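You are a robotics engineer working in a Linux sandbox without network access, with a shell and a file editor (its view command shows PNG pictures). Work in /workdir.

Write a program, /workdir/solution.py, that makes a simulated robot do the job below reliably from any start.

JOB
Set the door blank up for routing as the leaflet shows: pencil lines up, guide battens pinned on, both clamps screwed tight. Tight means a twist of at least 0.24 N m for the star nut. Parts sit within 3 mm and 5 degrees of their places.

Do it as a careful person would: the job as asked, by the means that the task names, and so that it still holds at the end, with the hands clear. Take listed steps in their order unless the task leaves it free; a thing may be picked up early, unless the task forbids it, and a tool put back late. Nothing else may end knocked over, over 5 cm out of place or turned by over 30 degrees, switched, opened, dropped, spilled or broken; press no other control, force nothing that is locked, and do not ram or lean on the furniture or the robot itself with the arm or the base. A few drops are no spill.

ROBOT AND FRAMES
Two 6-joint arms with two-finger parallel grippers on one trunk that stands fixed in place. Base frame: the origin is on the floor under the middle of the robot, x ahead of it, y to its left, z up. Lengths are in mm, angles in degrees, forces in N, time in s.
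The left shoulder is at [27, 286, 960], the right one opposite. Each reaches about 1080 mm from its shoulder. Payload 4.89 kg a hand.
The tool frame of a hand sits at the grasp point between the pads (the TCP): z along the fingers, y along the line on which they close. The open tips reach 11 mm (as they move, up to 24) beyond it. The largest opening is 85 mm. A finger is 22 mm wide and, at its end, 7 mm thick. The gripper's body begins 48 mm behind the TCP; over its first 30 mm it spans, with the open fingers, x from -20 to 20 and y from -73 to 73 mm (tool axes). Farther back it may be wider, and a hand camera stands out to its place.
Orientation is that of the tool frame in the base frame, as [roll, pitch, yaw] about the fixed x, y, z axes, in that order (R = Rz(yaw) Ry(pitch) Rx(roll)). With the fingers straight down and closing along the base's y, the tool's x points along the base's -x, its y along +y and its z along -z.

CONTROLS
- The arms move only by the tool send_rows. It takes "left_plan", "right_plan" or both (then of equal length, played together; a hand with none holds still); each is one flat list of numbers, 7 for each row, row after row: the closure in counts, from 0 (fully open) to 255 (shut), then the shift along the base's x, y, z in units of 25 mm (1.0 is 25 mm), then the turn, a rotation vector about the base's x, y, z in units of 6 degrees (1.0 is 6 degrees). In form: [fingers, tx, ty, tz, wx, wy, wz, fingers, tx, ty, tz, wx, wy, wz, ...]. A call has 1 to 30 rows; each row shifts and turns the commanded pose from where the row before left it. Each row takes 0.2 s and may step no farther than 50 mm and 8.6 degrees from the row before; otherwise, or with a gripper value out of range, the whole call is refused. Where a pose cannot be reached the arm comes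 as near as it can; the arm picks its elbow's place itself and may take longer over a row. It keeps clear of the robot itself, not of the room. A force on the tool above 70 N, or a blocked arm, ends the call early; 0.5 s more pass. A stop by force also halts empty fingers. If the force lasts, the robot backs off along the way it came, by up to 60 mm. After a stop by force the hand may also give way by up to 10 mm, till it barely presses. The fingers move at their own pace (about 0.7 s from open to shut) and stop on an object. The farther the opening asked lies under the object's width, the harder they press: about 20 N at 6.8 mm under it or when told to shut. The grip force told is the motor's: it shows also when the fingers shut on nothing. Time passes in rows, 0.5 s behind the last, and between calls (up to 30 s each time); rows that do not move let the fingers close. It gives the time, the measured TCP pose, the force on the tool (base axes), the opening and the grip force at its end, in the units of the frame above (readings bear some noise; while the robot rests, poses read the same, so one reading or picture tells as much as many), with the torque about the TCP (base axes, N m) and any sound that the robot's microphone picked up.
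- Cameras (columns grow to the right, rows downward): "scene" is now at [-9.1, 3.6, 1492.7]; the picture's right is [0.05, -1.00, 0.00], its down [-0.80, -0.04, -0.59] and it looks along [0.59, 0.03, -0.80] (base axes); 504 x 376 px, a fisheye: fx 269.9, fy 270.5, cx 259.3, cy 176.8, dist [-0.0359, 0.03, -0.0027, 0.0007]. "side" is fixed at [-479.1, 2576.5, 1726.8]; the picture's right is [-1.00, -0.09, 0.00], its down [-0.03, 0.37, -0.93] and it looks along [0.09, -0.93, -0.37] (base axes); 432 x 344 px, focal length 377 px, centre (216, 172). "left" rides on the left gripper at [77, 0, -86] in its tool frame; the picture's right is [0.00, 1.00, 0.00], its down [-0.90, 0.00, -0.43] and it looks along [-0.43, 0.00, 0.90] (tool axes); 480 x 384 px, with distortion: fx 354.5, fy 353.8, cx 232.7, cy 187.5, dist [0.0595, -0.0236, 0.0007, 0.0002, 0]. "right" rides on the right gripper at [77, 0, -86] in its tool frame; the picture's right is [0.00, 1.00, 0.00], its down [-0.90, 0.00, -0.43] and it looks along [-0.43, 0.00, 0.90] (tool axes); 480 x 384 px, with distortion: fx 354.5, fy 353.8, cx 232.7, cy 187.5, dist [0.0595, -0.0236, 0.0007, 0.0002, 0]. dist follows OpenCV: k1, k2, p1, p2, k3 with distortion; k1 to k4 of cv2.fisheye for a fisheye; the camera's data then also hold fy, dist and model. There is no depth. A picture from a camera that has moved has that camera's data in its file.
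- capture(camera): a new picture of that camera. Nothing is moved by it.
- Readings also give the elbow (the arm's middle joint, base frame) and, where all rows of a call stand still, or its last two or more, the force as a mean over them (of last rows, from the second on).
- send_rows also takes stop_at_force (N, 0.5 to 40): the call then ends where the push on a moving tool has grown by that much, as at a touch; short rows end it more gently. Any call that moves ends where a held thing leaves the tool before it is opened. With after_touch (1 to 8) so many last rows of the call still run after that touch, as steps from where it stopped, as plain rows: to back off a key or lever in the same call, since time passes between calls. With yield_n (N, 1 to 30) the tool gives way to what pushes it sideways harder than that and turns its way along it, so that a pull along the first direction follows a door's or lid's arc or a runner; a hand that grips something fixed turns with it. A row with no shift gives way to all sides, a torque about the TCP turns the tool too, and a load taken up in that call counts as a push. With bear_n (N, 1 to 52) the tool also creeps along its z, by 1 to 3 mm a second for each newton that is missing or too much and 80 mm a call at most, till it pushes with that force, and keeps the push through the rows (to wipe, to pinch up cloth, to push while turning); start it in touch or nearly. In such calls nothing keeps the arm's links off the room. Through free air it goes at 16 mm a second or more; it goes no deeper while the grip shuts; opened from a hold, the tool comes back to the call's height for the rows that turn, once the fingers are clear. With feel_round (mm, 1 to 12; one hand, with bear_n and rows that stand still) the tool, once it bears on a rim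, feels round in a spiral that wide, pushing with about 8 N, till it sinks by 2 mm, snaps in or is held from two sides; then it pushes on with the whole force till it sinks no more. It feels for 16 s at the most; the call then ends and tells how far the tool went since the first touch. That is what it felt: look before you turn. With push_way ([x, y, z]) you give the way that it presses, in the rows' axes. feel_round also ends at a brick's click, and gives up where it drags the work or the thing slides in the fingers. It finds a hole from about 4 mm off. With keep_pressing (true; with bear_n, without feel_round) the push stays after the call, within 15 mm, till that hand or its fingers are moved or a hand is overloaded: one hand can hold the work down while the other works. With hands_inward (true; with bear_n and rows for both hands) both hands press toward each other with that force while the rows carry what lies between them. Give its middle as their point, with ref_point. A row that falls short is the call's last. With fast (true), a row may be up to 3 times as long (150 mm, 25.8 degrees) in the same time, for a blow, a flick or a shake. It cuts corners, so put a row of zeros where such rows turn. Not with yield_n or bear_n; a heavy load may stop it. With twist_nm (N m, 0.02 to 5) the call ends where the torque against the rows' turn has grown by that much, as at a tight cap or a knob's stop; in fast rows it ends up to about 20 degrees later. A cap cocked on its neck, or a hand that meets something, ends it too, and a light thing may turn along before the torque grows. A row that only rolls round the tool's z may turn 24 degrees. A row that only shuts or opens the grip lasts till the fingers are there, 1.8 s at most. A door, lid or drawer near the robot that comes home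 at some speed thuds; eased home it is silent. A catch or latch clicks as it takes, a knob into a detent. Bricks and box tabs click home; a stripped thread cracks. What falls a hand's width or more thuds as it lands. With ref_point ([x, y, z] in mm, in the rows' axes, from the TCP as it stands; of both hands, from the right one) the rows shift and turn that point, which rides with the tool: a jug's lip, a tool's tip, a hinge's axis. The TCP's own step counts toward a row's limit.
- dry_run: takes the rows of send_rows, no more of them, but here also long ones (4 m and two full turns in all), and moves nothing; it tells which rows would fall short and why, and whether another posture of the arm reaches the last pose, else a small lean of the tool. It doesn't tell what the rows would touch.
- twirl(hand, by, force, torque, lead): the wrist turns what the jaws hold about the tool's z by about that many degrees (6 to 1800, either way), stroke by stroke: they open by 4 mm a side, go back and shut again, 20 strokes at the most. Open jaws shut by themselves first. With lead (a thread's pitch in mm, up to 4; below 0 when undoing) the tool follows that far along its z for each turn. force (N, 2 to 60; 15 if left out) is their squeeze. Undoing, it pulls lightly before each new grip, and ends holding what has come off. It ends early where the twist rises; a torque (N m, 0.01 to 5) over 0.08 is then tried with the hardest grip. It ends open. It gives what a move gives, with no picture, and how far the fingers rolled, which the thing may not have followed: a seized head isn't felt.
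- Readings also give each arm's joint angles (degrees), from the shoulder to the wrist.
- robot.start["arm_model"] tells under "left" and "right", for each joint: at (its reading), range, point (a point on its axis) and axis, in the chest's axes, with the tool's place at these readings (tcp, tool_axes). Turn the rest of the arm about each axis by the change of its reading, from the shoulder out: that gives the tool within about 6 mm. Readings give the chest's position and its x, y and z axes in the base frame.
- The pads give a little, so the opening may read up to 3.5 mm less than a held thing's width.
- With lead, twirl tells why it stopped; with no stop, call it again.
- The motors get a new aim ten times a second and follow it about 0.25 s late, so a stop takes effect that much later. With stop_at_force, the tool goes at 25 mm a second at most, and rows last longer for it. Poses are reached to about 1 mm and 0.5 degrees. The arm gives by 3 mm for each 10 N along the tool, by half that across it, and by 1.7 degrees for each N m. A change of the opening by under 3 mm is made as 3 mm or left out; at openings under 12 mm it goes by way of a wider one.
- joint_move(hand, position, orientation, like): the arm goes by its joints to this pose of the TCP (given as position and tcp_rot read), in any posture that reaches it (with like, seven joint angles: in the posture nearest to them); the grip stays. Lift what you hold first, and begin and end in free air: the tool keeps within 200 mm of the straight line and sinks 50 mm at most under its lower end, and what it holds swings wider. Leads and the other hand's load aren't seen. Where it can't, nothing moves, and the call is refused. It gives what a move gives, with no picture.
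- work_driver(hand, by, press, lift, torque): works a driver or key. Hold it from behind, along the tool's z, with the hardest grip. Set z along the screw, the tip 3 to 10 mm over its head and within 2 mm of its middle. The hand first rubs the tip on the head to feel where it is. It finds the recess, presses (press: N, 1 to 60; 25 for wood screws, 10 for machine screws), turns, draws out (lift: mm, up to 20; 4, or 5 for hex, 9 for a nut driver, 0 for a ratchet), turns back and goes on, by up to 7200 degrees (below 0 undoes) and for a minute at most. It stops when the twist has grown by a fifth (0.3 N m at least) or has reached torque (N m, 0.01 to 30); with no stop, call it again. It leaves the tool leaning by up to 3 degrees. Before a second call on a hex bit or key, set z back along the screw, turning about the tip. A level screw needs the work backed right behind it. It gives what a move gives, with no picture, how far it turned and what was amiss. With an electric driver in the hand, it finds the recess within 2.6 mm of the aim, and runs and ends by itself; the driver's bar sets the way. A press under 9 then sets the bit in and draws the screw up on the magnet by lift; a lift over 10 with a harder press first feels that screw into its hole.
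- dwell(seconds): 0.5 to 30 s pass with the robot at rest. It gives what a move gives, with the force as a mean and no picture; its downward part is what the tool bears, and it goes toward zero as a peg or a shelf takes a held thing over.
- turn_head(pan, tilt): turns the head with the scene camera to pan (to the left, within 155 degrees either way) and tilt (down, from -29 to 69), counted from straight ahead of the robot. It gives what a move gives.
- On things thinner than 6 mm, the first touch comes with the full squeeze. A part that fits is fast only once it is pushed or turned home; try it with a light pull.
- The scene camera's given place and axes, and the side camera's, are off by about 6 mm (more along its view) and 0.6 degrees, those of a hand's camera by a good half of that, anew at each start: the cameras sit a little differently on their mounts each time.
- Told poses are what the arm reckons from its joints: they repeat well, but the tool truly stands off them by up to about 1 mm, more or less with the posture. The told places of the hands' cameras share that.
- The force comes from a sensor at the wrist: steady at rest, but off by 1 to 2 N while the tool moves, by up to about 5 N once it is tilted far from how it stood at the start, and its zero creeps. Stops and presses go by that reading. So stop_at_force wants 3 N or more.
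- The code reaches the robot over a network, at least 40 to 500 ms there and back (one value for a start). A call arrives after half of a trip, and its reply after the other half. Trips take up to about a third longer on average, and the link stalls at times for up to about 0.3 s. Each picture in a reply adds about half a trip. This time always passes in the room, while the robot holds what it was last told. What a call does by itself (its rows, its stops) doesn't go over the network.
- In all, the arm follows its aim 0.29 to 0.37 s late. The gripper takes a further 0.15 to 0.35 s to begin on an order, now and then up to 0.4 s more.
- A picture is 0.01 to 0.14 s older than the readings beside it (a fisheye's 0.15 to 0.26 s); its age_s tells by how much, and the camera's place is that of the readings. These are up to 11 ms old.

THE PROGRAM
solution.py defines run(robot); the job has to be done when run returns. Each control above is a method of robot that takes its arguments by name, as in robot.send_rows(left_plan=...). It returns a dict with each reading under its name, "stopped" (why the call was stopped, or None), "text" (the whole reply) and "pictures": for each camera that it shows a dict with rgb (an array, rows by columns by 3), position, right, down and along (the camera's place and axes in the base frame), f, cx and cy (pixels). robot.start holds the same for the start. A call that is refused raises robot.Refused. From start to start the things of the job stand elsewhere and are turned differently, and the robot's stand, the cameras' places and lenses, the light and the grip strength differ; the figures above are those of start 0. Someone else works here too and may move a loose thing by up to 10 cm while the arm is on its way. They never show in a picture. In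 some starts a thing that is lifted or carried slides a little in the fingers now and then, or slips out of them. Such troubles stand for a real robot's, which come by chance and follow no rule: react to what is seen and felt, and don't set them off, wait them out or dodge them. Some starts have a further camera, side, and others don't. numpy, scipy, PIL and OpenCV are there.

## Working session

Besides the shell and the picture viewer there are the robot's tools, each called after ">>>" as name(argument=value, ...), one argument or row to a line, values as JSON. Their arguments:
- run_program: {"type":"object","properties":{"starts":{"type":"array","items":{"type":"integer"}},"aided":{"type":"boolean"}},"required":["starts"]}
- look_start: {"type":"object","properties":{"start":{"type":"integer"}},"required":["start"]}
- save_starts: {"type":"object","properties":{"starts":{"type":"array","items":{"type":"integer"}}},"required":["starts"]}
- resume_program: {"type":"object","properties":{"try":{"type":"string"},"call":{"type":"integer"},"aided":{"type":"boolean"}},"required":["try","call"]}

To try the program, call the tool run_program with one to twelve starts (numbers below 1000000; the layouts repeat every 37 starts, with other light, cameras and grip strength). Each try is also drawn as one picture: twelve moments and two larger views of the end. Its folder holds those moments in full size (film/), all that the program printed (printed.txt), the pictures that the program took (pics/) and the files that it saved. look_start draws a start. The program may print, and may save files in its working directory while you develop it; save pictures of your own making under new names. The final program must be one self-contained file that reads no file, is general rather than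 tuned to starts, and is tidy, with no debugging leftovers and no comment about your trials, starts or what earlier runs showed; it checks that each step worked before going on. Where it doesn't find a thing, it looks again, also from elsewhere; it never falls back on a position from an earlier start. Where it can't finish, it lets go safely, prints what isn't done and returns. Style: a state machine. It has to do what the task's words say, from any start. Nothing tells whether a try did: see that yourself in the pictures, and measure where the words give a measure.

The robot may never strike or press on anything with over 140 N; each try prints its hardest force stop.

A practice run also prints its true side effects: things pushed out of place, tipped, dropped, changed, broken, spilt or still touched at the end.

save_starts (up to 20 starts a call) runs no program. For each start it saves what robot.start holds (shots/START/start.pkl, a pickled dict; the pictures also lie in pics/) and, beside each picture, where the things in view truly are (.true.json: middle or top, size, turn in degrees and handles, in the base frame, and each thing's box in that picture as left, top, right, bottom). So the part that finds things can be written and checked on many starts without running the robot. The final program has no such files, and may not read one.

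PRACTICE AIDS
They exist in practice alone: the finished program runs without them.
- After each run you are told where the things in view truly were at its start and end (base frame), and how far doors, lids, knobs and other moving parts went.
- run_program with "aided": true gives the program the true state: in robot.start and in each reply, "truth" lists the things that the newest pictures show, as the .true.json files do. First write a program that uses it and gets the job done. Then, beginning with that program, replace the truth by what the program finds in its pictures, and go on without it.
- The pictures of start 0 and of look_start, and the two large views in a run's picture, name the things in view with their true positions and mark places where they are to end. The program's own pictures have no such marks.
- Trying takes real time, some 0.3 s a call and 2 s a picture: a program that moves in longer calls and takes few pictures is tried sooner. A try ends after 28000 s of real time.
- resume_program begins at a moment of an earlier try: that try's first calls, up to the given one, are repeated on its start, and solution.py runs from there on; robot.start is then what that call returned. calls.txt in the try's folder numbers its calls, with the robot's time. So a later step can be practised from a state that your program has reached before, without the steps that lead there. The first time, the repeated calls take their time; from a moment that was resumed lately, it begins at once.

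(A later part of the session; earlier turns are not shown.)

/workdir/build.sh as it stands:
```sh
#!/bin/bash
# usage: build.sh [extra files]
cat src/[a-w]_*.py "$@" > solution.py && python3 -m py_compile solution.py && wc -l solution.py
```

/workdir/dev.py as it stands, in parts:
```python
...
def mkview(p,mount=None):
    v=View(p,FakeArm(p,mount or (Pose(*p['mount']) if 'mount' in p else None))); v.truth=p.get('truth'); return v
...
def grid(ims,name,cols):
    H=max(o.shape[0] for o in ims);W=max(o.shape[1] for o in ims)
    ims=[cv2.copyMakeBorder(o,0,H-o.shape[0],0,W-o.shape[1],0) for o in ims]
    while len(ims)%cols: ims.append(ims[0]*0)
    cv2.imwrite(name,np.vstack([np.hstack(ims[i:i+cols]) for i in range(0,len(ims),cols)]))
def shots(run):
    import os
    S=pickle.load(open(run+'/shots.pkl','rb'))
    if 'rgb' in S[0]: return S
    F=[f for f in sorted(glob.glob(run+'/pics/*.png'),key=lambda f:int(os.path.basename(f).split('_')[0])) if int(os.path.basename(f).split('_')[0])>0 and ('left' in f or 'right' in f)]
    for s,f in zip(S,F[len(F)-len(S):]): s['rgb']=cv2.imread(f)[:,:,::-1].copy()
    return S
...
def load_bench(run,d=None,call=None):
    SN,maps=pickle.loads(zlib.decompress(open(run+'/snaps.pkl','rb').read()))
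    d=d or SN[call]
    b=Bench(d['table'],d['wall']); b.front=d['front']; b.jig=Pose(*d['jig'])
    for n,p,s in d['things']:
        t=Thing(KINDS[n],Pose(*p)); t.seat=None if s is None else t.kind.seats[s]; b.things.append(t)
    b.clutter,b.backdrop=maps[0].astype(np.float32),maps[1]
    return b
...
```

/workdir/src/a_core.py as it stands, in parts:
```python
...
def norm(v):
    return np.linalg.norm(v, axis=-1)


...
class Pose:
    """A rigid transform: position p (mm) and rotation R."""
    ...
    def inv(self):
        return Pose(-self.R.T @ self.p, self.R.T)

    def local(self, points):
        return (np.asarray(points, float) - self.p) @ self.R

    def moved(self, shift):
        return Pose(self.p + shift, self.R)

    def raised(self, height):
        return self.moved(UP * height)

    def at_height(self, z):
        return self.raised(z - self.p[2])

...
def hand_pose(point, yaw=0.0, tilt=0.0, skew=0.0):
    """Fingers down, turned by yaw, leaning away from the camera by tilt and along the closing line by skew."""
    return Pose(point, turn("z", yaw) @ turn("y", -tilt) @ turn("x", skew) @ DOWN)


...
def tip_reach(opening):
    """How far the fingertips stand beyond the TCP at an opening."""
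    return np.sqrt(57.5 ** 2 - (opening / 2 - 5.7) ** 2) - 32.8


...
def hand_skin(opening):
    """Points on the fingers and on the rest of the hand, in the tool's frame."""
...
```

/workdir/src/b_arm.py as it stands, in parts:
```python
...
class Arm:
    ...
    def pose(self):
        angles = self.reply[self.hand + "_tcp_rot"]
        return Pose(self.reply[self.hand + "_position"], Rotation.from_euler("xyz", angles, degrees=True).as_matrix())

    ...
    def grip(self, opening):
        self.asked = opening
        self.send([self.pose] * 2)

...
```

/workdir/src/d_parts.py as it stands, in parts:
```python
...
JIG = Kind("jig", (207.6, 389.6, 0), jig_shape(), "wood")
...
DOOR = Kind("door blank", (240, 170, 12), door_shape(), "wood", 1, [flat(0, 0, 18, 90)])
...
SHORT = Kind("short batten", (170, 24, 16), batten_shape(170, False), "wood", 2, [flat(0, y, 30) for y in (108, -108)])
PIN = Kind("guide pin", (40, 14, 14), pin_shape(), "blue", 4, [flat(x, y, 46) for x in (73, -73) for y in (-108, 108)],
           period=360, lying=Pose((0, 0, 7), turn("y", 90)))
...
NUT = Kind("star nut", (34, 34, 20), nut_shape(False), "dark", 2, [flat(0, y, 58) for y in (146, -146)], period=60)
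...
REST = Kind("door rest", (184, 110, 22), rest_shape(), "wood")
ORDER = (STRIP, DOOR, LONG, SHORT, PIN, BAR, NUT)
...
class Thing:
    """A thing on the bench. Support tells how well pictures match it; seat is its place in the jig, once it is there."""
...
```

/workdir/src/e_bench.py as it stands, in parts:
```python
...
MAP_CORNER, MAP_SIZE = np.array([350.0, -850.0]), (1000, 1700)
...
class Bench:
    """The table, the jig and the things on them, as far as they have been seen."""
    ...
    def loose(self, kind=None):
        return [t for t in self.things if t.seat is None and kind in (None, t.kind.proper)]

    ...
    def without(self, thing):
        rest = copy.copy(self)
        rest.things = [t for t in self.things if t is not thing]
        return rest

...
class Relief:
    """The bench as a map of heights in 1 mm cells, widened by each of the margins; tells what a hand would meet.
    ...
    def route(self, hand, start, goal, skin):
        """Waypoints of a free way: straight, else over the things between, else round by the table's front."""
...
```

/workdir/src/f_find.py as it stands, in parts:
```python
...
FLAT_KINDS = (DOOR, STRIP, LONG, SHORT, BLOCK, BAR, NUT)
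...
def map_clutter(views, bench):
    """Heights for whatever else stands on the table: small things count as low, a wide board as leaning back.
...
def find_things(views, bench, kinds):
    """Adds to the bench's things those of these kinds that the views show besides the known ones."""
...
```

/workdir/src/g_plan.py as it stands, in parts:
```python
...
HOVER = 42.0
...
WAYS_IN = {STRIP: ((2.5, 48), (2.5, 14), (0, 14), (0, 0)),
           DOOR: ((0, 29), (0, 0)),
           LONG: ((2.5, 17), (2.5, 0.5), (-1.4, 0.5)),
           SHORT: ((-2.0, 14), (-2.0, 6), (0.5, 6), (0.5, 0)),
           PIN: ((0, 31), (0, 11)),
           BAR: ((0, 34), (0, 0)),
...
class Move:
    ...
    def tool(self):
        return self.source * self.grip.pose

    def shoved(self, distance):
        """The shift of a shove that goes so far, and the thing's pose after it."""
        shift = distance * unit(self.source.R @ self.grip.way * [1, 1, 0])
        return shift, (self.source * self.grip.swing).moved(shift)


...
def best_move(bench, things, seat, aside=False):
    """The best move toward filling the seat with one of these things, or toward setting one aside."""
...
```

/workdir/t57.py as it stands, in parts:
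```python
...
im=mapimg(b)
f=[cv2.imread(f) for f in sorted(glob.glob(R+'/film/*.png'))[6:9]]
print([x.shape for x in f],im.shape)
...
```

```bash
cd /workdir && cat > t63.py <<'EOF'
exec(open('dev.py').read())
import sys,time
PARKED = {"left": hand_pose((440, 460, 1220)), "right": hand_pose((440, -370, 1220))}
def route_all(b):
    log=[]
    for k in ORDER:
        for seat in k.seats:
            for n in range(4):
                if not b.loose(k): break
                m=best_move(b,b.loose(k),seat)
                if m is None: log.append('FAIL %s'%k.name); b.things.remove(b.loose(k)[0]); break
                skin=np.vstack(hand_skin(round(m.opening)))
                if Relief(b).route(m.hand,PARKED[m.hand],m.tool.raised(HOVER),skin) is None: log.append('NOWAY to %s'%k.name)
                if m.seat is None:
                    log.append('~'+k.name)
                    if m.target is not None:
                        held=m.grip.pose.inv(); skin=np.vstack([np.vstack(hand_skin(round(m.grip.width))),held(k.skin)])
                        if Relief(b.without(m.thing)).route(m.hand,m.tool.raised(30),(m.target*m.grip.pose).raised(20),skin) is None: log.append('NOWAY stage %s'%k.name)
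                    m.thing.pose=m.target or m.shoved(m.distance)[1]; continue
                if k is DOOR: b.things.append(Thing(REST,m.thing.pose.at_height(740)))
                held=m.grip.pose.inv(); skin=np.vstack([np.vstack(hand_skin(round(m.grip.width))),held(k.skin)])
                inward,height=WAYS_IN[k][0]
                toward = -np.sign(m.seat.p) * ((0, 1, 0) if k is SHORT else (1, 0, 0))
                goal=b.jig*m.target.moved(inward*toward+(0,0,height+4))*held.inv()
                if Relief(b.without(m.thing)).route(m.hand,m.tool.raised(30),goal,skin) is None: log.append('NOWAY carry %s %s'%(k.name,seat.p[:2]))
                m.thing.pose=b.jig*m.target; m.thing.seat=seat
                if k in (PIN,NUT):
                    place=b.jig*m.target
                    home = Pose(place((0, 0, 14)), (place * m.grip.pose).R) * Pose((-11, 0, -tip_reach(0))) if k is PIN else place*m.grip.pose
                    if Relief(b).route(m.hand,goal.raised(40),home.raised(34 if k is PIN else HOVER),np.vstack(hand_skin(0 if k is PIN else 53))) is None: log.append('NOWAY home %s'%k.name)
                break
    return log
for R in [r for g in sys.argv[1:] for r in sorted(glob.glob(g))]:
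    S=shots(R); SN,maps=pickle.loads(zlib.decompress(open(R+'/snaps.pkl','rb').read()))
    if not SN: continue
    old=load_bench(R,call=min(SN)); mounts=SN[min(SN)]['mounts']
    idx=[i for i,s in enumerate(S) if s['tag']=='survey'][-14:][:8]
    V=[mkview(S[i],Pose(*mounts[S[i]['cam']])) for i in idx]
    b=Bench(old.table,old.wall); b.front,b.jig=old.front,old.jig; t0=time.time()
    for kinds in (FLAT_KINDS,(PIN,)): find_things(V,b,kinds); map_clutter(V,b)
    cells=np.argwhere((b.clutter*b.backdrop)>0)+MAP_CORNER
    loc=np.abs(b.jig.local(np.c_[cells,np.zeros(len(cells))])[:,:2])-np.array(JIG.size[:2])/2
    print(R,len(b.things),'leaflet-jig %.0f'%norm(loc.clip(0)).min(),route_all(b),'%.0fs'%(time.time()-t0),flush=True)
EOF
(OMP_NUM_THREADS=1 python3 t63.py 'runs/033_*' > p0.txt 2>&1 &) ; OMP_NUM_THREADS=1 timeout 560 python3 t63.py 'runs/029_*' > p1.txt 2>&1; cat p0.txt p1.txt
```

```text
runs/033_start200 16 leaflet-jig 96 ['~long batten', '~guide pin', '~guide pin', '~star nut', '~star nut'] 46s
runs/033_start201 16 leaflet-jig 94 ['~long batten', '~short batten', '~clamp bar', '~star nut', '~star nut'] 28s
runs/033_start202 16 leaflet-jig 87 ['~long batten', '~short batten', '~short batten', '~guide pin', '~guide pin', '~star nut'] 36s
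runs/033_start203 16 leaflet-jig 105 ['~long batten', '~short batten', '~guide pin', '~guide pin', '~star nut', '~star nut'] 25s
runs/033_start204 16 leaflet-jig 60 ['~long batten', '~guide pin', '~star nut', '~star nut'] 33s
runs/033_start205 16 leaflet-jig 99 ['~star nut', '~star nut'] 21s
runs/033_start206 16 leaflet-jig 90 ['~long batten', '~short batten', '~guide pin', '~star nut', '~star nut'] 26s
runs/033_start207 16 leaflet-jig 39 ['~guide pin', '~guide pin', '~guide pin', '~guide pin', '~star nut'] 48s
runs/033_start208 16 leaflet-jig 89 ['~long batten', '~guide pin', '~star nut', '~star nut'] 44s
runs/033_start209 16 leaflet-jig 59 ['~guide pin', '~guide pin', '~star nut', '~star nut'] 36s
runs/029_start111 16 leaflet-jig 105 ['~backing strip', '~long batten', '~guide pin', '~guide pin', '~clamp bar', '~star nut'] 27s
runs/029_start113 16 leaflet-jig 81 ['~short batten', '~guide pin', '~star nut'] 23s
runs/029_start115 16 leaflet-jig 63 ['~guide pin', '~guide pin', '~star nut', '~star nut'] 26s
runs/029_start118 16 leaflet-jig 66 ['~guide pin', '~guide pin', '~guide pin', '~star nut', '~star nut'] 24s
runs/029_start121 16 leaflet-jig 80 ['~guide pin', '~guide pin', '~star nut'] 24s
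runs/029_start126 16 leaflet-jig 96 ['~long batten', '~guide pin', '~guide pin', '~star nut', '~star nut'] 44s
runs/029_start130 16 leaflet-jig 61 ['~long batten', '~guide pin', '~star nut', '~star nut'] 35s
runs/029_start132 16 leaflet-jig 90 ['~long batten', '~long batten', '~short batten', '~guide pin', '~star nut', '~star nut'] 32s
runs/029_start143 16 leaflet-jig 51 ['~long batten', '~short batten', '~guide pin', '~star nut'] 25s
runs/029_start145 16 leaflet-jig 57 ['~star nut', '~star nut'] 23s
runs/029_start146 16 leaflet-jig 73 ['~guide pin', '~guide pin', '~guide pin', '~guide pin', '~clamp bar', '~clamp bar', '~star nut'] 36s
runs/029_start147 16 leaflet-jig 80 ['~long batten', '~short batten', '~guide pin', '~guide pin'] 34s
```

```bash
cd /workdir && sleep 45; tail -2 p0.txt; ./build.sh src/x_exp.py
```

```text
runs/033_start209 16 leaflet-jig 59 ['~guide pin', '~guide pin', '~star nut', '~star nut'] 36s
runs/033_start210 16 leaflet-jig 13 ['~guide pin', '~guide pin', '~guide pin', '~guide pin', '~star nut'] 41s
2234 solution.py
```

>>> run_program(
  starts=[212,213,214,215,216,217,218,219,220,221,222,223],
)

```text
start 212: the program ran to its end; ended at 1545 s after 507 calls; force stops 0; side effects: none; picture: runs/035_start212/film.png
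truly, at the start (base frame, mm): door blank middle [871.0, 289.0, 768.0], turned -2.0 degrees; guide pin middle [847.0, 166.0, 747.0], turned -102.0 degrees; guide pin middle [728.0, 433.0, 747.0], turned 83.0 degrees; guide pin middle [743.0, 483.0, 747.0], turned 66.0 degrees; guide pin middle [707.0, 356.0, 747.0], turned 36.0 degrees; backing strip middle [691.0, 90.0, 749.0], turned -88.0 degrees; long guide batten middle [842.0, -251.0, 748.0], turned -2.0 degrees; short guide batten middle [995.0, -450.0, 748.0], turned -120.0 degrees; clamp bar middle [698.0, -399.0, 746.0], turned -82.0 degrees; backing strip middle [664.0, -178.0, 749.0], turned -87.0 degrees; long guide batten middle [857.0, -317.0, 748.0], turned -3.0 degrees; short guide batten middle [728.0, -554.0, 748.0], turned -52.0 degrees; clamp bar middle [824.0, -408.0, 746.0], turned -91.0 degrees; star nut middle [768.0, -449.0, 750.0], turned 112.0 degrees; star nut middle [605.0, -533.0, 750.0], turned 127.0 degrees; guide pin block middle [670.0, 315.0, 751.0], turned -90.0 degrees
truly, at the end (base frame, mm): door blank middle [840.0, -40.0, 779.0], turned -90.0 degrees; guide pin middle [767.0, 68.0, 795.0], turned 36.0 degrees; guide pin middle [914.0, -148.0, 795.0], turned 74.0 degrees; guide pin middle [913.0, 68.0, 795.0], turned -110.0 degrees; backing strip middle [783.0, -40.0, 764.0], turned -90.0 degrees; long guide batten middle [767.0, -40.0, 793.0], turned 90.0 degrees; short guide batten middle [840.0, 68.0, 793.0], turned -90.0 degrees; clamp bar middle [840.0, 106.0, 807.0], turned 90.0 degrees; backing strip middle [896.0, -41.0, 764.0], turned -90.0 degrees; long guide batten middle [913.0, -40.0, 793.0], turned 90.0 degrees; short guide batten middle [840.0, -148.0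, 793.0], turned 90.0 degrees; clamp bar middle [840.0, -187.0, 807.0], turned 90.0 degrees; star nut middle [840.0, 106.0, 823.0], turned 132.0 degrees; star nut middle [840.0, -186.0, 823.0], turned 140.0 degrees
truly, parts that move: green box right inner wall turns from 90 (shut) to 0 (open) degrees: 0 at the start, 0 to 0 on the way, 0 at the end
seated 15 calls 507 real 1944 ['the left arm was stopped on its way ;'] caught 0

start 213: the program ran to its end; ended at 1277 s after 454 calls; force stops 0; side effects: none; picture: runs/035_start213/film.png
truly, at the start (base frame, mm): door blank middle [921.0, 314.0, 768.0], turned -16.0 degrees; guide pin middle [613.0, 170.0, 747.0], turned 173.0 degrees; guide pin middle [725.0, 44.0, 753.0], turned -112.0 degrees; guide pin middle [614.0, 266.0, 747.0], turned -46.0 degrees; guide pin middle [619.0, 36.0, 747.0], turned 44.0 degrees; backing strip middle [670.0, 95.0, 749.0], turned -90.0 degrees; long guide batten middle [986.0, -281.0, 748.0], turned 177.0 degrees; short guide batten middle [895.0, -388.0, 748.0], turned -90.0 degrees; clamp bar middle [706.0, -428.0, 746.0], turned -93.0 degrees; backing strip middle [647.0, -170.0, 749.0], turned -93.0 degrees; long guide batten middle [849.0, -332.0, 748.0], turned -3.0 degrees; short guide batten middle [1042.0, -463.0, 748.0], turned 24.0 degrees; clamp bar middle [790.0, -497.0, 746.0], turned -122.0 degrees; star nut middle [807.0, -260.0, 750.0], turned -118.0 degrees; star nut middle [651.0, -422.0, 750.0], turned 174.0 degrees; guide pin block middle [670.0, 315.0, 751.0], turned -90.0 degrees
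truly, at the end (base frame, mm): door blank middle [840.0, -40.0, 779.0], turned -90.0 degrees; guide pin middle [913.0, 68.0, 795.0], turned 66.0 degrees; guide pin middle [767.0, 68.0, 795.0], turned 97.0 degrees; guide pin middle [767.0, -148.0, 795.0], turned 48.0 degrees; guide pin middle [913.0, -148.0, 795.0], turned 73.0 degrees; backing strip middle [783.0, -40.0, 764.0], turned -90.0 degrees; long guide batten middle [766.0, -40.0, 793.0], turned -90.0 degrees; short guide batten middle [839.0, 68.0, 793.0], turned -90.0 degrees; clamp bar middle [840.0, -187.0, 807.0], turned 90.0 degrees; backing strip middle [897.0, -40.0, 764.0], turned -90.0 degrees; long guide batten middle [913.0, -40.0, 793.0], turned 90.0 degrees; short guide batten middle [840.0, -148.0, 793.0], turned -90.0 degrees; clamp bar middle [840.0, 105.0, 807.0], turned 90.0 degrees; star nut middle [840.0, -186.0, 823.0], turned 147.0 degrees; star nut middle [840.0, 106.0, 823.0], turned -166.0 degrees
seated 15 calls 454 real 1654 [] caught 0

start 214: the program ran to its end; ended at 1527 s after 481 calls; force stops 0; side effects: none; picture: runs/035_start214/film.png
truly, at the start (base frame, mm): door blank middle [858.0, 271.0, 768.0], turned -2.0 degrees; guide pin middle [613.0, 261.0, 747.0], turned 116.0 degrees; guide pin middle [746.0, 436.0, 747.0], turned -43.0 degrees; guide pin middle [707.0, 337.0, 747.0], turned -34.0 degrees; guide pin middle [725.0, 94.0, 747.0], turned -153.0 degrees; backing strip middle [640.0, 90.0, 749.0], turned -98.0 degrees; long guide batten middle [843.0, -265.0, 748.0], turned 7.0 degrees; short guide batten middle [775.0, -557.0, 748.0], turned -59.0 degrees; clamp bar middle [615.0, -244.0, 746.0], turned -88.0 degrees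; backing strip middle [670.0, -175.0, 749.0], turned -90.0 degrees; long guide batten middle [855.0, -334.0, 748.0], turned 0.0 degrees; short guide batten middle [774.0, -407.0, 748.0], turned -79.0 degrees; clamp bar middle [903.0, -533.0, 746.0], turned 59.0 degrees; star nut middle [698.0, -342.0, 750.0], turned -77.0 degrees; star nut middle [624.0, -533.0, 750.0], turned 131.0 degrees; guide pin block middle [670.0, 315.0, 751.0], turned -90.0 degrees
truly, at the end (base frame, mm): door blank middle [841.0, -40.0, 779.0], turned -90.0 degrees; guide pin middle [913.0, 68.0, 795.0], turned 147.0 degrees; guide pin middle [914.0, -148.0, 795.0], turned 75.0 degrees; guide pin middle [767.0, -148.0, 795.0], turned 128.0 degrees; guide pin middle [767.0, 68.0, 795.0], turned 99.0 degrees; backing strip middle [897.0, -40.0, 764.0], turned -90.0 degrees; long guide batten middle [767.0, -40.0, 793.0], turned 90.0 degrees; short guide batten middle [840.0, -148.0, 793.0], turned 90.0 degrees; clamp bar middle [840.0, 106.0, 807.0], turned -90.0 degrees; backing strip middle [783.0, -41.0, 764.0], turned -90.0 degrees; long guide batten middle [914.0, -40.0, 793.0], turned 90.0 degrees; short guide batten middle [840.0, 68.0, 793.0], turned -90.0 degrees; clamp bar middle [840.0, -187.0, 807.0], turned 90.0 degrees; star nut middle [840.0, 106.0, 823.0], turned -38.0 degrees; star nut middle [840.0, -186.0, 823.0], turned 149.0 degrees
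seated 15 calls 481 real 1936 [] caught 0

start 215: the program ran to its end; ended at 1376 s after 549 calls; force stops 0; side effects: none; picture: runs/035_start215/film.png
truly, at the start (base frame, mm): door blank middle [860.0, 237.0, 768.0], turned -16.0 degrees; guide pin middle [736.0, 411.0, 747.0], turned -91.0 degrees; guide pin middle [634.0, 385.0, 747.0], turned 17.0 degrees; guide pin middle [725.0, 82.0, 747.0], turned 10.0 degrees; backing strip middle [654.0, 95.0, 749.0], turned -94.0 degrees; long guide batten middle [883.0, -262.0, 748.0], turned 11.0 degrees; short guide batten middle [986.0, -407.0, 748.0], turned -83.0 degrees; clamp bar middle [761.0, -501.0, 746.0], turned 24.0 degrees; backing strip middle [671.0, -230.0, 749.0], turned -98.0 degrees; long guide batten middle [877.0, -337.0, 748.0], turned 0.0 degrees; short guide batten middle [842.0, -470.0, 748.0], turned 175.0 degrees; clamp bar middle [694.0, -395.0, 746.0], turned 14.0 degrees; star nut middle [627.0, -463.0, 750.0], turned -145.0 degrees; star nut middle [934.0, -516.0, 750.0], turned -9.0 degrees; guide pin block middle [670.0, 315.0, 751.0], turned -90.0 degrees; blank rest middle [860.0, 237.0, 751.0], turned -16.0 degrees
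truly, at the end (base frame, mm): door blank middle [841.0, -41.0, 779.0], turned -90.0 degrees; guide pin middle [914.0, -148.0, 795.0], turned 67.0 degrees; guide pin middle [914.0, 68.0, 795.0], turned 80.0 degrees; guide pin middle [768.0, -148.0, 795.0], turned 31.0 degrees; guide pin middle [768.0, 68.0, 795.0], turned 56.0 degrees; backing strip middle [896.0, -39.0, 764.0], turned -90.0 degrees; long guide batten middle [767.0, -40.0, 793.0], turned 90.0 degrees; short guide batten middle [841.0, 68.0, 793.0], turned -90.0 degrees; clamp bar middle [840.0, -187.0, 807.0], turned 90.0 degrees; backing strip middle [783.0, -40.0, 764.0], turned -90.0 degrees; long guide batten middle [913.0, -40.0, 793.0], turned 90.0 degrees; short guide batten middle [840.0, -148.0, 793.0], turned -90.0 degrees; clamp bar middle [840.0, 105.0, 807.0], turned 90.0 degrees; star nut middle [840.0, 106.0, 823.0], turned -111.0 degrees; star nut middle [840.0, -186.0, 823.0], turned 19.0 degrees
truly, parts that move: green box right inner wall turns from 90 (shut) to 0 (open) degrees: 0 at the start, 0 to 0 on the way, 0 at the end
seated 15 calls 549 real 1849 ['the short batten has moved ;', 'the short batten has moved ;', 'the short batten has moved ;', 'the short batten has moved ;', 'the short batten has moved ;', 'the short batten has moved ;', 'the short batten has moved ;', 'the short batten has moved ;'] caught 0

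start 216: the program ran to its end; ended at 1550 s after 561 calls; force stops 0; side effects: none; picture: runs/035_start216/film.png
truly, at the start (base frame, mm): door blank middle [896.0, 302.0, 768.0], turned 10.0 degrees; guide pin middle [881.0, 165.0, 747.0], turned -92.0 degrees; guide pin middle [724.0, 337.0, 747.0], turned -139.0 degrees; guide pin middle [612.0, 256.0, 747.0], turned 43.0 degrees; guide pin middle [953.0, 100.0, 747.0], turned 160.0 degrees; backing strip middle [649.0, 90.0, 749.0], turned -93.0 degrees; long guide batten middle [912.0, -537.0, 748.0], turned 1.0 degrees; short guide batten middle [890.0, -389.0, 748.0], turned -90.0 degrees; clamp bar middle [703.0, -511.0, 746.0], turned 121.0 degrees; backing strip middle [674.0, -240.0, 749.0], turned -94.0 degrees; long guide batten middle [927.0, -325.0, 748.0], turned 177.0 degrees; short guide batten middle [883.0, -470.0, 748.0], turned -97.0 degrees; clamp bar middle [763.0, -450.0, 746.0], turned -88.0 degrees; star nut middle [758.0, -339.0, 750.0], turned -69.0 degrees; star nut middle [629.0, -494.0, 750.0], turned -120.0 degrees; guide pin block middle [670.0, 315.0, 751.0], turned -90.0 degrees
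truly, at the end (base frame, mm): door blank middle [840.0, -40.0, 779.0], turned 90.0 degrees; guide pin middle [767.0, -148.0, 795.0], turned 63.0 degrees; guide pin middle [913.0, 68.0, 795.0], turned 146.0 degrees; guide pin middle [913.0, -148.0, 795.0], turned 87.0 degrees; guide pin middle [767.0, 68.0, 795.0], turned 58.0 degrees; backing strip middle [897.0, -40.0, 764.0], turned -90.0 degrees; long guide batten middle [766.0, -40.0, 793.0], turned 90.0 degrees; short guide batten middle [840.0, -148.0, 793.0], turned -90.0 degrees; clamp bar middle [841.0, 106.0, 807.0], turned -90.0 degrees; backing strip middle [784.0, -41.0, 764.0], turned -90.0 degrees; long guide batten middle [913.0, -40.0, 793.0], turned -90.0 degrees; short guide batten middle [840.0, 68.0, 793.0], turned -90.0 degrees; clamp bar middle [840.0, -186.0, 807.0], turned 90.0 degrees; star nut middle [840.0, 106.0, 823.0], turned -46.0 degrees; star nut middle [840.0, -186.0, 823.0], turned -153.0 degrees
seated 15 calls 561 real 2086 ['the right arm was stopped on its way ;', 'the left arm was stopped on its way ;'] caught 0

start 217: the program ran to its end; ended at 1216 s after 461 calls; force stops 0; side effects: none; picture: runs/035_start217/film.png
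truly, at the start (base frame, mm): door blank middle [865.0, 264.0, 768.0], turned -5.0 degrees; guide pin middle [782.0, 472.0, 747.0], turned 60.0 degrees; guide pin middle [744.0, 405.0, 747.0], turned 110.0 degrees; guide pin middle [612.0, 322.0, 747.0], turned -42.0 degrees; guide pin middle [713.0, 468.0, 747.0], turned 91.0 degrees; backing strip middle [661.0, 108.0, 749.0], turned -90.0 degrees; long guide batten middle [852.0, -291.0, 748.0], turned 2.0 degrees; short guide batten middle [798.0, -559.0, 748.0], turned -83.0 degrees; clamp bar middle [667.0, -441.0, 746.0], turned 12.0 degrees; backing strip middle [674.0, -186.0, 749.0], turned -83.0 degrees; long guide batten middle [855.0, -334.0, 748.0], turned 0.0 degrees; short guide batten middle [1001.0, -476.0, 748.0], turned 35.0 degrees; clamp bar middle [742.0, -413.0, 746.0], turned -85.0 degrees; star nut middle [651.0, -368.0, 750.0], turned -139.0 degrees; star nut middle [797.0, -412.0, 750.0], turned 35.0 degrees; guide pin block middle [670.0, 315.0, 751.0], turned -90.0 degrees
truly, at the end (base frame, mm): door blank middle [840.0, -41.0, 779.0], turned -90.0 degrees; guide pin middle [767.0, 68.0, 795.0], turned 51.0 degrees; guide pin middle [767.0, -148.0, 795.0], turned 36.0 degrees; guide pin middle [913.0, 68.0, 795.0], turned 71.0 degrees; guide pin middle [914.0, -148.0, 795.0], turned 66.0 degrees; backing strip middle [897.0, -41.0, 764.0], turned 90.0 degrees; long guide batten middle [767.0, -40.0, 793.0], turned 90.0 degrees; short guide batten middle [840.0, -148.0, 793.0], turned 90.0 degrees; clamp bar middle [839.0, 105.0, 807.0], turned 90.0 degrees; backing strip middle [783.0, -40.0, 764.0], turned -90.0 degrees; long guide batten middle [913.0, -40.0, 793.0], turned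 90.0 degrees; short guide batten middle [840.0, 68.0, 793.0], turned 90.0 degrees; clamp bar middle [840.0, -187.0, 807.0], turned 90.0 degrees; star nut middle [840.0, 106.0, 823.0], turned -118.0 degrees; star nut middle [840.0, -186.0, 823.0], turned 18.0 degrees
truly, parts that move: green box right inner wall turns from 90 (shut) to 0 (open) degrees: 0 at the start, 0 to 0 on the way, 0 at the end; green box right outer wall turns from 90 (shut) to 0 (open) degrees: -0 at the start, -0 to -0 on the way, -0 at the end
seated 15 calls 461 real 1589 [] caught 0

start 218: the program ran to its end; ended at 1229 s after 453 calls; force stops 0; side effects: none; picture: runs/035_start218/film.png
truly, at the start (base frame, mm): door blank middle [958.0, 294.0, 768.0], turned 12.0 degrees; guide pin middle [732.0, 443.0, 747.0], turned 106.0 degrees; guide pin middle [693.0, 327.0, 747.0], turned -143.0 degrees; guide pin middle [672.0, 413.0, 747.0], turned -53.0 degrees; guide pin middle [635.0, -69.0, 747.0], turned -99.0 degrees; backing strip middle [659.0, 103.0, 749.0], turned -81.0 degrees; long guide batten middle [904.0, -271.0, 748.0], turned 5.0 degrees; short guide batten middle [895.0, -388.0, 748.0], turned -90.0 degrees; clamp bar middle [703.0, -542.0, 746.0], turned -30.0 degrees; backing strip middle [651.0, -229.0, 749.0], turned -105.0 degrees; long guide batten middle [898.0, -332.0, 748.0], turned 0.0 degrees; clamp bar middle [830.0, -462.0, 746.0], turned -114.0 degrees; star nut middle [742.0, -344.0, 750.0], turned 96.0 degrees; star nut middle [718.0, -440.0, 750.0], turned 144.0 degrees; guide pin block middle [757.0, 247.0, 751.0], turned -103.0 degrees
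truly, at the end (base frame, mm): door blank middle [840.0, -40.0, 779.0], turned 90.0 degrees; guide pin middle [767.0, 68.0, 795.0], turned 68.0 degrees; guide pin middle [912.0, -148.0, 795.0], turned -55.0 degrees; guide pin middle [912.0, 68.0, 795.0], turned 105.0 degrees; backing strip middle [783.0, -41.0, 764.0], turned -90.0 degrees; long guide batten middle [767.0, -40.0, 793.0], turned 90.0 degrees; short guide batten middle [840.0, 68.0, 793.0], turned -90.0 degrees; clamp bar middle [840.0, -187.0, 807.0], turned 90.0 degrees; backing strip middle [897.0, -41.0, 764.0], turned -90.0 degrees; long guide batten middle [913.0, -40.0, 793.0], turned 90.0 degrees; short guide batten middle [840.0, -148.0, 793.0], turned -90.0 degrees; clamp bar middle [840.0, 105.0, 807.0], turned 90.0 degrees; star nut middle [840.0, 106.0, 823.0], turned 133.0 degrees; star nut middle [840.0, -186.0, 823.0], turned 141.0 degrees
truly, parts that move: green box right inner wall turns from 90 (shut) to 0 (open) degrees: 0 at the start, 0 to 0 on the way, 0 at the end
seated 15 calls 453 real 1675 ['the backing strip has moved ;'] caught 0

start 219: the program ran to its end; ended at 1254 s after 439 calls; force stops 0; side effects: none; picture: runs/035_start219/film.png
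truly, at the start (base frame, mm): door blank middle [931.0, 273.0, 768.0], turned 0.0 degrees; guide pin middle [759.0, 346.0, 747.0], turned -171.0 degrees; guide pin middle [789.0, 265.0, 747.0], turned 133.0 degrees; guide pin middle [671.0, 468.0, 747.0], turned -145.0 degrees; guide pin middle [830.0, 408.0, 747.0], turned -136.0 degrees; backing strip middle [674.0, 101.0, 749.0], turned -83.0 degrees; long guide batten middle [855.0, -280.0, 748.0], turned 0.0 degrees; short guide batten middle [910.0, -393.0, 748.0], turned -85.0 degrees; clamp bar middle [668.0, -472.0, 746.0], turned -49.0 degrees; backing strip middle [665.0, -176.0, 749.0], turned -80.0 degrees; long guide batten middle [835.0, -332.0, 748.0], turned -1.0 degrees; short guide batten middle [875.0, -520.0, 748.0], turned -166.0 degrees; clamp bar middle [761.0, -428.0, 746.0], turned -91.0 degrees; star nut middle [657.0, -367.0, 750.0], turned -164.0 degrees; star nut middle [746.0, -511.0, 750.0], turned 140.0 degrees; guide pin block middle [670.0, 315.0, 751.0], turned -90.0 degrees
truly, at the end (base frame, mm): door blank middle [840.0, -41.0, 779.0], turned 90.0 degrees; guide pin middle [912.0, -149.0, 795.0], turned 57.0 degrees; guide pin middle [767.0, 67.0, 795.0], turned 69.0 degrees; guide pin middle [913.0, 67.0, 795.0], turned 72.0 degrees; guide pin middle [766.0, -149.0, 795.0], turned 61.0 degrees; backing strip middle [896.0, -41.0, 764.0], turned 90.0 degrees; long guide batten middle [767.0, -41.0, 793.0], turned 90.0 degrees; short guide batten middle [839.0, -149.0, 793.0], turned -90.0 degrees; clamp bar middle [840.0, 105.0, 807.0], turned 89.0 degrees; backing strip middle [783.0, -41.0, 764.0], turned -90.0 degrees; long guide batten middle [913.0, -40.0, 793.0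], turned 90.0 degrees; short guide batten middle [840.0, 68.0, 793.0], turned -90.0 degrees; clamp bar middle [840.0, -186.0, 807.0], turned 90.0 degrees; star nut middle [840.0, 106.0, 823.0], turned -166.0 degrees; star nut middle [840.0, -186.0, 823.0], turned 147.0 degrees
truly, parts that move: green box right inner wall turns from 90 (shut) to 0 (open) degrees: 0 at the start, 0 to 0 on the way, 0 at the end
seated 15 calls 439 real 1589 [] caught 0

start 220: the program ran to its end; ended at 1926 s after 686 calls; force stops 0; side effects: none; picture: runs/035_start220/film.png
truly, at the start (base frame, mm): door blank middle [866.0, 256.0, 768.0], turned 3.0 degrees; guide pin middle [755.0, 479.0, 747.0], turned 50.0 degrees; guide pin middle [630.0, 237.0, 747.0], turned 153.0 degrees; backing strip middle [659.0, 79.0, 749.0], turned -89.0 degrees; long guide batten middle [926.0, -270.0, 748.0], turned 5.0 degrees; short guide batten middle [886.0, -382.0, 748.0], turned -82.0 degrees; clamp bar middle [937.0, -561.0, 746.0], turned -10.0 degrees; backing strip middle [664.0, -176.0, 749.0], turned -89.0 degrees; long guide batten middle [832.0, -325.0, 748.0], turned -2.0 degrees; short guide batten middle [893.0, -489.0, 748.0], turned -98.0 degrees; clamp bar middle [767.0, -555.0, 746.0], turned -174.0 degrees; star nut middle [737.0, -489.0, 750.0], turned -7.0 degrees; star nut middle [700.0, -412.0, 750.0], turned 55.0 degrees; guide pin block middle [670.0, 315.0, 751.0], turned -90.0 degrees; blank rest middle [866.0, 256.0, 751.0], turned 3.0 degrees
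truly, at the end (base frame, mm): door blank middle [840.0, -41.0, 779.0], turned 90.0 degrees; guide pin middle [913.0, -148.0, 795.0], turned 43.0 degrees; guide pin middle [913.0, 67.0, 795.0], turned 99.0 degrees; guide pin middle [767.0, 68.0, 795.0], turned 58.0 degrees; backing strip middle [783.0, -41.0, 764.0], turned -90.0 degrees; long guide batten middle [767.0, -40.0, 793.0], turned 90.0 degrees; short guide batten middle [840.0, -148.0, 793.0], turned -90.0 degrees; clamp bar middle [840.0, 105.0, 807.0], turned 90.0 degrees; backing strip middle [897.0, -40.0, 764.0], turned -90.0 degrees; long guide batten middle [912.0, -40.0, 793.0], turned 90.0 degrees; short guide batten middle [840.0, 68.0, 793.0], turned -90.0 degrees; clamp bar middle [840.0, -187.0, 807.0], turned -90.0 degrees; star nut middle [840.0, -186.0, 823.0], turned -42.0 degrees; star nut middle [840.0, 106.0, 823.0], turned 69.0 degrees
seated 15 calls 686 real 2555 ['the grip on the clamp bar missed ;'] caught 0

start 221: the program ran to its end; ended at 1329 s after 523 calls; force stops 0; side effects: none; picture: runs/035_start221/film.png
truly, at the start (base frame, mm): door blank middle [844.0, 287.0, 768.0], turned -3.0 degrees; guide pin middle [612.0, 326.0, 747.0], turned 126.0 degrees; guide pin middle [722.0, 160.0, 747.0], turned -179.0 degrees; guide pin middle [611.0, 250.0, 747.0], turned -1.0 degrees; backing strip middle [670.0, 145.0, 749.0], turned -90.0 degrees; long guide batten middle [972.0, -118.0, 748.0], turned 96.0 degrees; short guide batten middle [920.0, -473.0, 748.0], turned -91.0 degrees; clamp bar middle [732.0, -374.0, 746.0], turned -108.0 degrees; backing strip middle [672.0, -121.0, 749.0], turned -86.0 degrees; long guide batten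 middle [829.0, -290.0, 748.0], turned 0.0 degrees; short guide batten middle [893.0, -366.0, 748.0], turned 89.0 degrees; clamp bar middle [753.0, -500.0, 746.0], turned 152.0 degrees; star nut middle [629.0, -288.0, 750.0], turned 30.0 degrees; star nut middle [639.0, -405.0, 750.0], turned -20.0 degrees; guide pin block middle [670.0, 365.0, 751.0], turned -90.0 degrees; blank rest middle [844.0, 287.0, 751.0], turned -3.0 degrees
truly, at the end (base frame, mm): door blank middle [840.0, 10.0, 779.0], turned -90.0 degrees; guide pin middle [913.0, 117.0, 795.0], turned 57.0 degrees; guide pin middle [767.0, 118.0, 795.0], turned 56.0 degrees; backing strip middle [897.0, 9.0, 764.0], turned -90.0 degrees; long guide batten middle [767.0, 10.0, 793.0], turned 90.0 degrees; short guide batten middle [840.0, -98.0, 793.0], turned -90.0 degrees; clamp bar middle [840.0, 155.0, 807.0], turned 90.0 degrees; backing strip middle [783.0, 10.0, 764.0], turned -90.0 degrees; long guide batten middle [913.0, 9.0, 793.0], turned 90.0 degrees; short guide batten middle [840.0, 117.0, 793.0], turned 90.0 degrees; clamp bar middle [840.0, -137.0, 807.0], turned -90.0 degrees; star nut middle [840.0, 156.0, 823.0], turned 7.0 degrees; star nut middle [840.0, -136.0, 823.0], turned -46.0 degrees
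truly, parts that move: green box right inner wall turns from 90 (shut) to 0 (open) degrees: 0 at the start, 0 to 0 on the way, 0 at the end
seated 15 calls 523 real 1856 ['the jig was not found ;', 'the right arm was stopped on its way ;', 'the backing strip slipped out ;', 'the backing strip slipped out ;'] caught 0

start 222: the program ran to its end; ended at 1420 s after 570 calls; force stops 0; side effects: none; picture: runs/035_start222/film.png
truly, at the start (base frame, mm): door blank middle [858.0, 323.0, 768.0], turned -5.0 degrees; guide pin middle [765.0, 483.0, 747.0], turned -157.0 degrees; guide pin middle [627.0, 273.0, 747.0], turned 13.0 degrees; guide pin middle [620.0, 96.0, 747.0], turned 32.0 degrees; guide pin middle [627.0, 343.0, 747.0], turned -170.0 degrees; backing strip middle [694.0, 86.0, 749.0], turned -84.0 degrees; long guide batten middle [910.0, -269.0, 748.0], turned -5.0 degrees; short guide batten middle [936.0, -402.0, 748.0], turned -90.0 degrees; clamp bar middle [992.0, -496.0, 746.0], turned 104.0 degrees; backing strip middle [675.0, -249.0, 749.0], turned -87.0 degrees; long guide batten middle [846.0, -336.0, 748.0], turned -6.0 degrees; short guide batten middle [863.0, -536.0, 748.0], turned -163.0 degrees; clamp bar middle [671.0, -565.0, 746.0], turned -178.0 degrees; star nut middle [626.0, -415.0, 750.0], turned -157.0 degrees; star nut middle [734.0, -429.0, 750.0], turned -133.0 degrees; guide pin block middle [670.0, 315.0, 751.0], turned -90.0 degrees
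truly, at the end (base frame, mm): door blank middle [840.0, -40.0, 779.0], turned -90.0 degrees; guide pin middle [913.0, 69.0, 795.0], turned 64.0 degrees; guide pin middle [767.0, -148.0, 795.0], turned 70.0 degrees; guide pin middle [913.0, -148.0, 795.0], turned 71.0 degrees; backing strip middle [783.0, -40.0, 764.0], turned -90.0 degrees; long guide batten middle [767.0, -40.0, 793.0], turned 90.0 degrees; short guide batten middle [840.0, 68.0, 793.0], turned -90.0 degrees; clamp bar middle [840.0, 105.0, 807.0], turned -90.0 degrees; backing strip middle [897.0, -41.0, 764.0], turned -90.0 degrees; long guide batten middle [913.0, -39.0, 793.0], turned 90.0 degrees; short guide batten middle [840.0, -148.0, 793.0], turned -90.0 degrees; clamp bar middle [840.0, -187.0, 807.0], turned -90.0 degrees; star nut middle [840.0, -186.0, 823.0], turned -147.0 degrees; star nut middle [840.0, 106.0, 823.0], turned -97.0 degrees
truly, parts that move: green box right inner wall turns from 90 (shut) to 0 (open) degrees: 0 at the start, 0 to 0 on the way, 0 at the end
seated 15 calls 570 real 1992 ['the long batten has moved ;', 'the star nut would not go into its seat ;', 'the star nut would not go into its seat ;'] caught 6

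start 223: the program ran to its end; ended at 1250 s after 478 calls; force stops 0; side effects: none; picture: runs/035_start223/film.png
truly, at the start (base frame, mm): door blank middle [892.0, 293.0, 768.0], turned 1.0 degrees; guide pin middle [615.0, 257.0, 747.0], turned -142.0 degrees; guide pin middle [751.0, 475.0, 747.0], turned -150.0 degrees; guide pin middle [704.0, 258.0, 747.0], turned 154.0 degrees; guide pin middle [634.0, 431.0, 747.0], turned -124.0 degrees; backing strip middle [678.0, 87.0, 749.0], turned -95.0 degrees; long guide batten middle [845.0, -265.0, 748.0], turned -3.0 degrees; short guide batten middle [974.0, -399.0, 748.0], turned -88.0 degrees; clamp bar middle [755.0, -572.0, 746.0], turned 66.0 degrees; backing strip middle [665.0, -197.0, 749.0], turned -88.0 degrees; long guide batten middle [922.0, -338.0, 748.0], turned 6.0 degrees; short guide batten middle [976.0, -451.0, 748.0], turned -96.0 degrees; clamp bar middle [970.0, -530.0, 746.0], turned -103.0 degrees; star nut middle [713.0, -373.0, 750.0], turned 104.0 degrees; star nut middle [724.0, -491.0, 750.0], turned 114.0 degrees; guide pin block middle [670.0, 315.0, 751.0], turned -90.0 degrees
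truly, at the end (base frame, mm): door blank middle [841.0, -41.0, 779.0], turned 90.0 degrees; guide pin middle [914.0, 68.0, 795.0], turned 72.0 degrees; guide pin middle [767.0, 68.0, 795.0], turned 103.0 degrees; guide pin middle [913.0, -149.0, 795.0], turned 69.0 degrees; backing strip middle [783.0, -41.0, 764.0], turned -90.0 degrees; long guide batten middle [767.0, -40.0, 793.0], turned 90.0 degrees; short guide batten middle [840.0, -148.0, 793.0], turned -90.0 degrees; clamp bar middle [841.0, 105.0, 807.0], turned -90.0 degrees; backing strip middle [897.0, -40.0, 764.0], turned -90.0 degrees; long guide batten middle [913.0, -40.0, 793.0], turned 90.0 degrees; short guide batten middle [840.0, 68.0, 793.0], turned -90.0 degrees; clamp bar middle [840.0, -187.0, 807.0], turned 90.0 degrees; star nut middle [840.0, 106.0, 823.0], turned 134.0 degrees; star nut middle [840.0, -186.0, 823.0], turned 84.0 degrees
truly, parts that move: green box right inner wall turns from 90 (shut) to 0 (open) degrees: 0 at the start, 0 to 0 on the way, 0 at the end; green box right front ear turns from 90 (shut) to 0 (open) degrees: -0 at the start, -0 to -0 on the way, -0 at the end
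seated 15 calls 478 real 1743 ['the backing strip has moved ;'] caught 0
```

```bash
cd /workdir && cat > t58.py <<'EOF'
exec(open('dev.py').read())
import sys
ims=[]
for R in [r for g in sys.argv[1:] for r in sorted(glob.glob(g))]:
    f=sorted(glob.glob(R+'/film/*.png')); a,z=cv2.imread(f[0]),cv2.imread(f[-1])
    c=np.hstack([a[0:150,250:470],z[0:150,250:470]]); cv2.putText(c,R.split('start')[1],(2,14),0,.5,(0,0,255),2); ims.append(c)
grid(ims,'v/a.png',3)
EOF
python3 t58.py 'runs/035_*'; cat lg.py; for r in 212 216 221; do python3 lg.py runs/035_start$r 'stopped on its way' 500; done
```

```text
import sys,re
# lg.py run pattern [maxchars]
t=open(sys.argv[1]+'/log.txt').read().split('\n')
for l in t:
    if re.search(sys.argv[2],l): print(re.sub(r'np.float64','',l)[:int(sys.argv[3]) if len(sys.argv)>3 else 1500])
[choose@252] left guide pin at (749.1, 480.4, 747.5; yaw -22.93, lean 90.00) 0 [-22.93 -38. 0. ] cost 1.4 (73.0, 108.0, 46.0; yaw 0.00, lean 0.00); [approach] #74; #75; guide pin at (748.7, 480.6, 747.6; yaw -24.04, lean 90.00) [-0.15 -0.24 0.06] [-24.04 -38. 0. ] 32; [grasp] at [-0.2 -0.2 -0.1][-0.1 0.16 0.16]; width 14.00 [1. 0.8 1.4]; [carry] STOPPED@262 stopped in row 5 (left hand): the held thing left the tool; the commanded pose is now the measured one; stopped in row 5 (left hand): the he
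[choose@105] right long batten at (927.7, -324.6, 739.6; yaw 176.50, lean 0.00) 0 [-3.5 8. 0. ] cost 0.8 (73.0, 0.0, 30.0; yaw 90.00, lean 0.00); [approach] #36; #37; long batten at (926.5, -324.8, 740.5; yaw 176.54, lean 0.00) [-1.14 -0. 0.73] [-3.46 8. 0. ] 42.00; [grasp] at [0.2 0.4 0.4][0. 0. 0.26]; width 24.10 [0.1 0.5 0.6]; [carry] #38; in hand [0.5 -0.3 -0.1][-0.1 -0.38 -0.37] 0.98; STOPPED@117 stopped in row 6 (right hand): the held thing left the tool; the commanded pose is now the meas
[choose@282] left guide pin at (666.2, 199.4, 747.6; yaw 90.00, lean 90.00) 0 [90. -45. -0.] cost 0.1 (73.0, 108.0, 46.0; yaw 0.00, lean 0.00); [approach] #81; #82; guide pin at (663.6, 199.8, 747.4; yaw 89.55, lean 90.00) [-0.01 0.16 -0.06] [89.55 -45. -0. ] 32; [grasp] at [-0. 0.7 -0.1][-0.1 -0.07 0.33]; width 14.10 [-0.3 0.4 -2.2]; [carry] STOPPED@292 stopped in row 17 (left hand): the held thing left the tool; the commanded pose is now the measured one; stopped in row 17 (left hand): the hel
[choose@51] right backing strip at (671.4, -120.6, 740.0; yaw 94.09, lean 0.00) 0 [94.09 8. 0. ] cost 0.9 (57.0, 0.0, 0.0; yaw 90.00, lean 0.00); [approach] #23; #24; backing strip at (671.5, -120.4, 739.9; yaw 93.87, lean 0.00) [0.22 0.29 -0.28] [93.87 8. -0. ] 74.00; [grasp] at [0. -0.3 -0.1][-0.39 -0.23 0.21]; width 56.00 [0.2 0.1 0.6]; [carry] #25; in hand [0. 0.5 -0. ][0.46 0.21 -0.08] 0.99; STOPPED@62 stopped in row 6 (right hand): the held thing left the tool; the commanded pose is now th
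```

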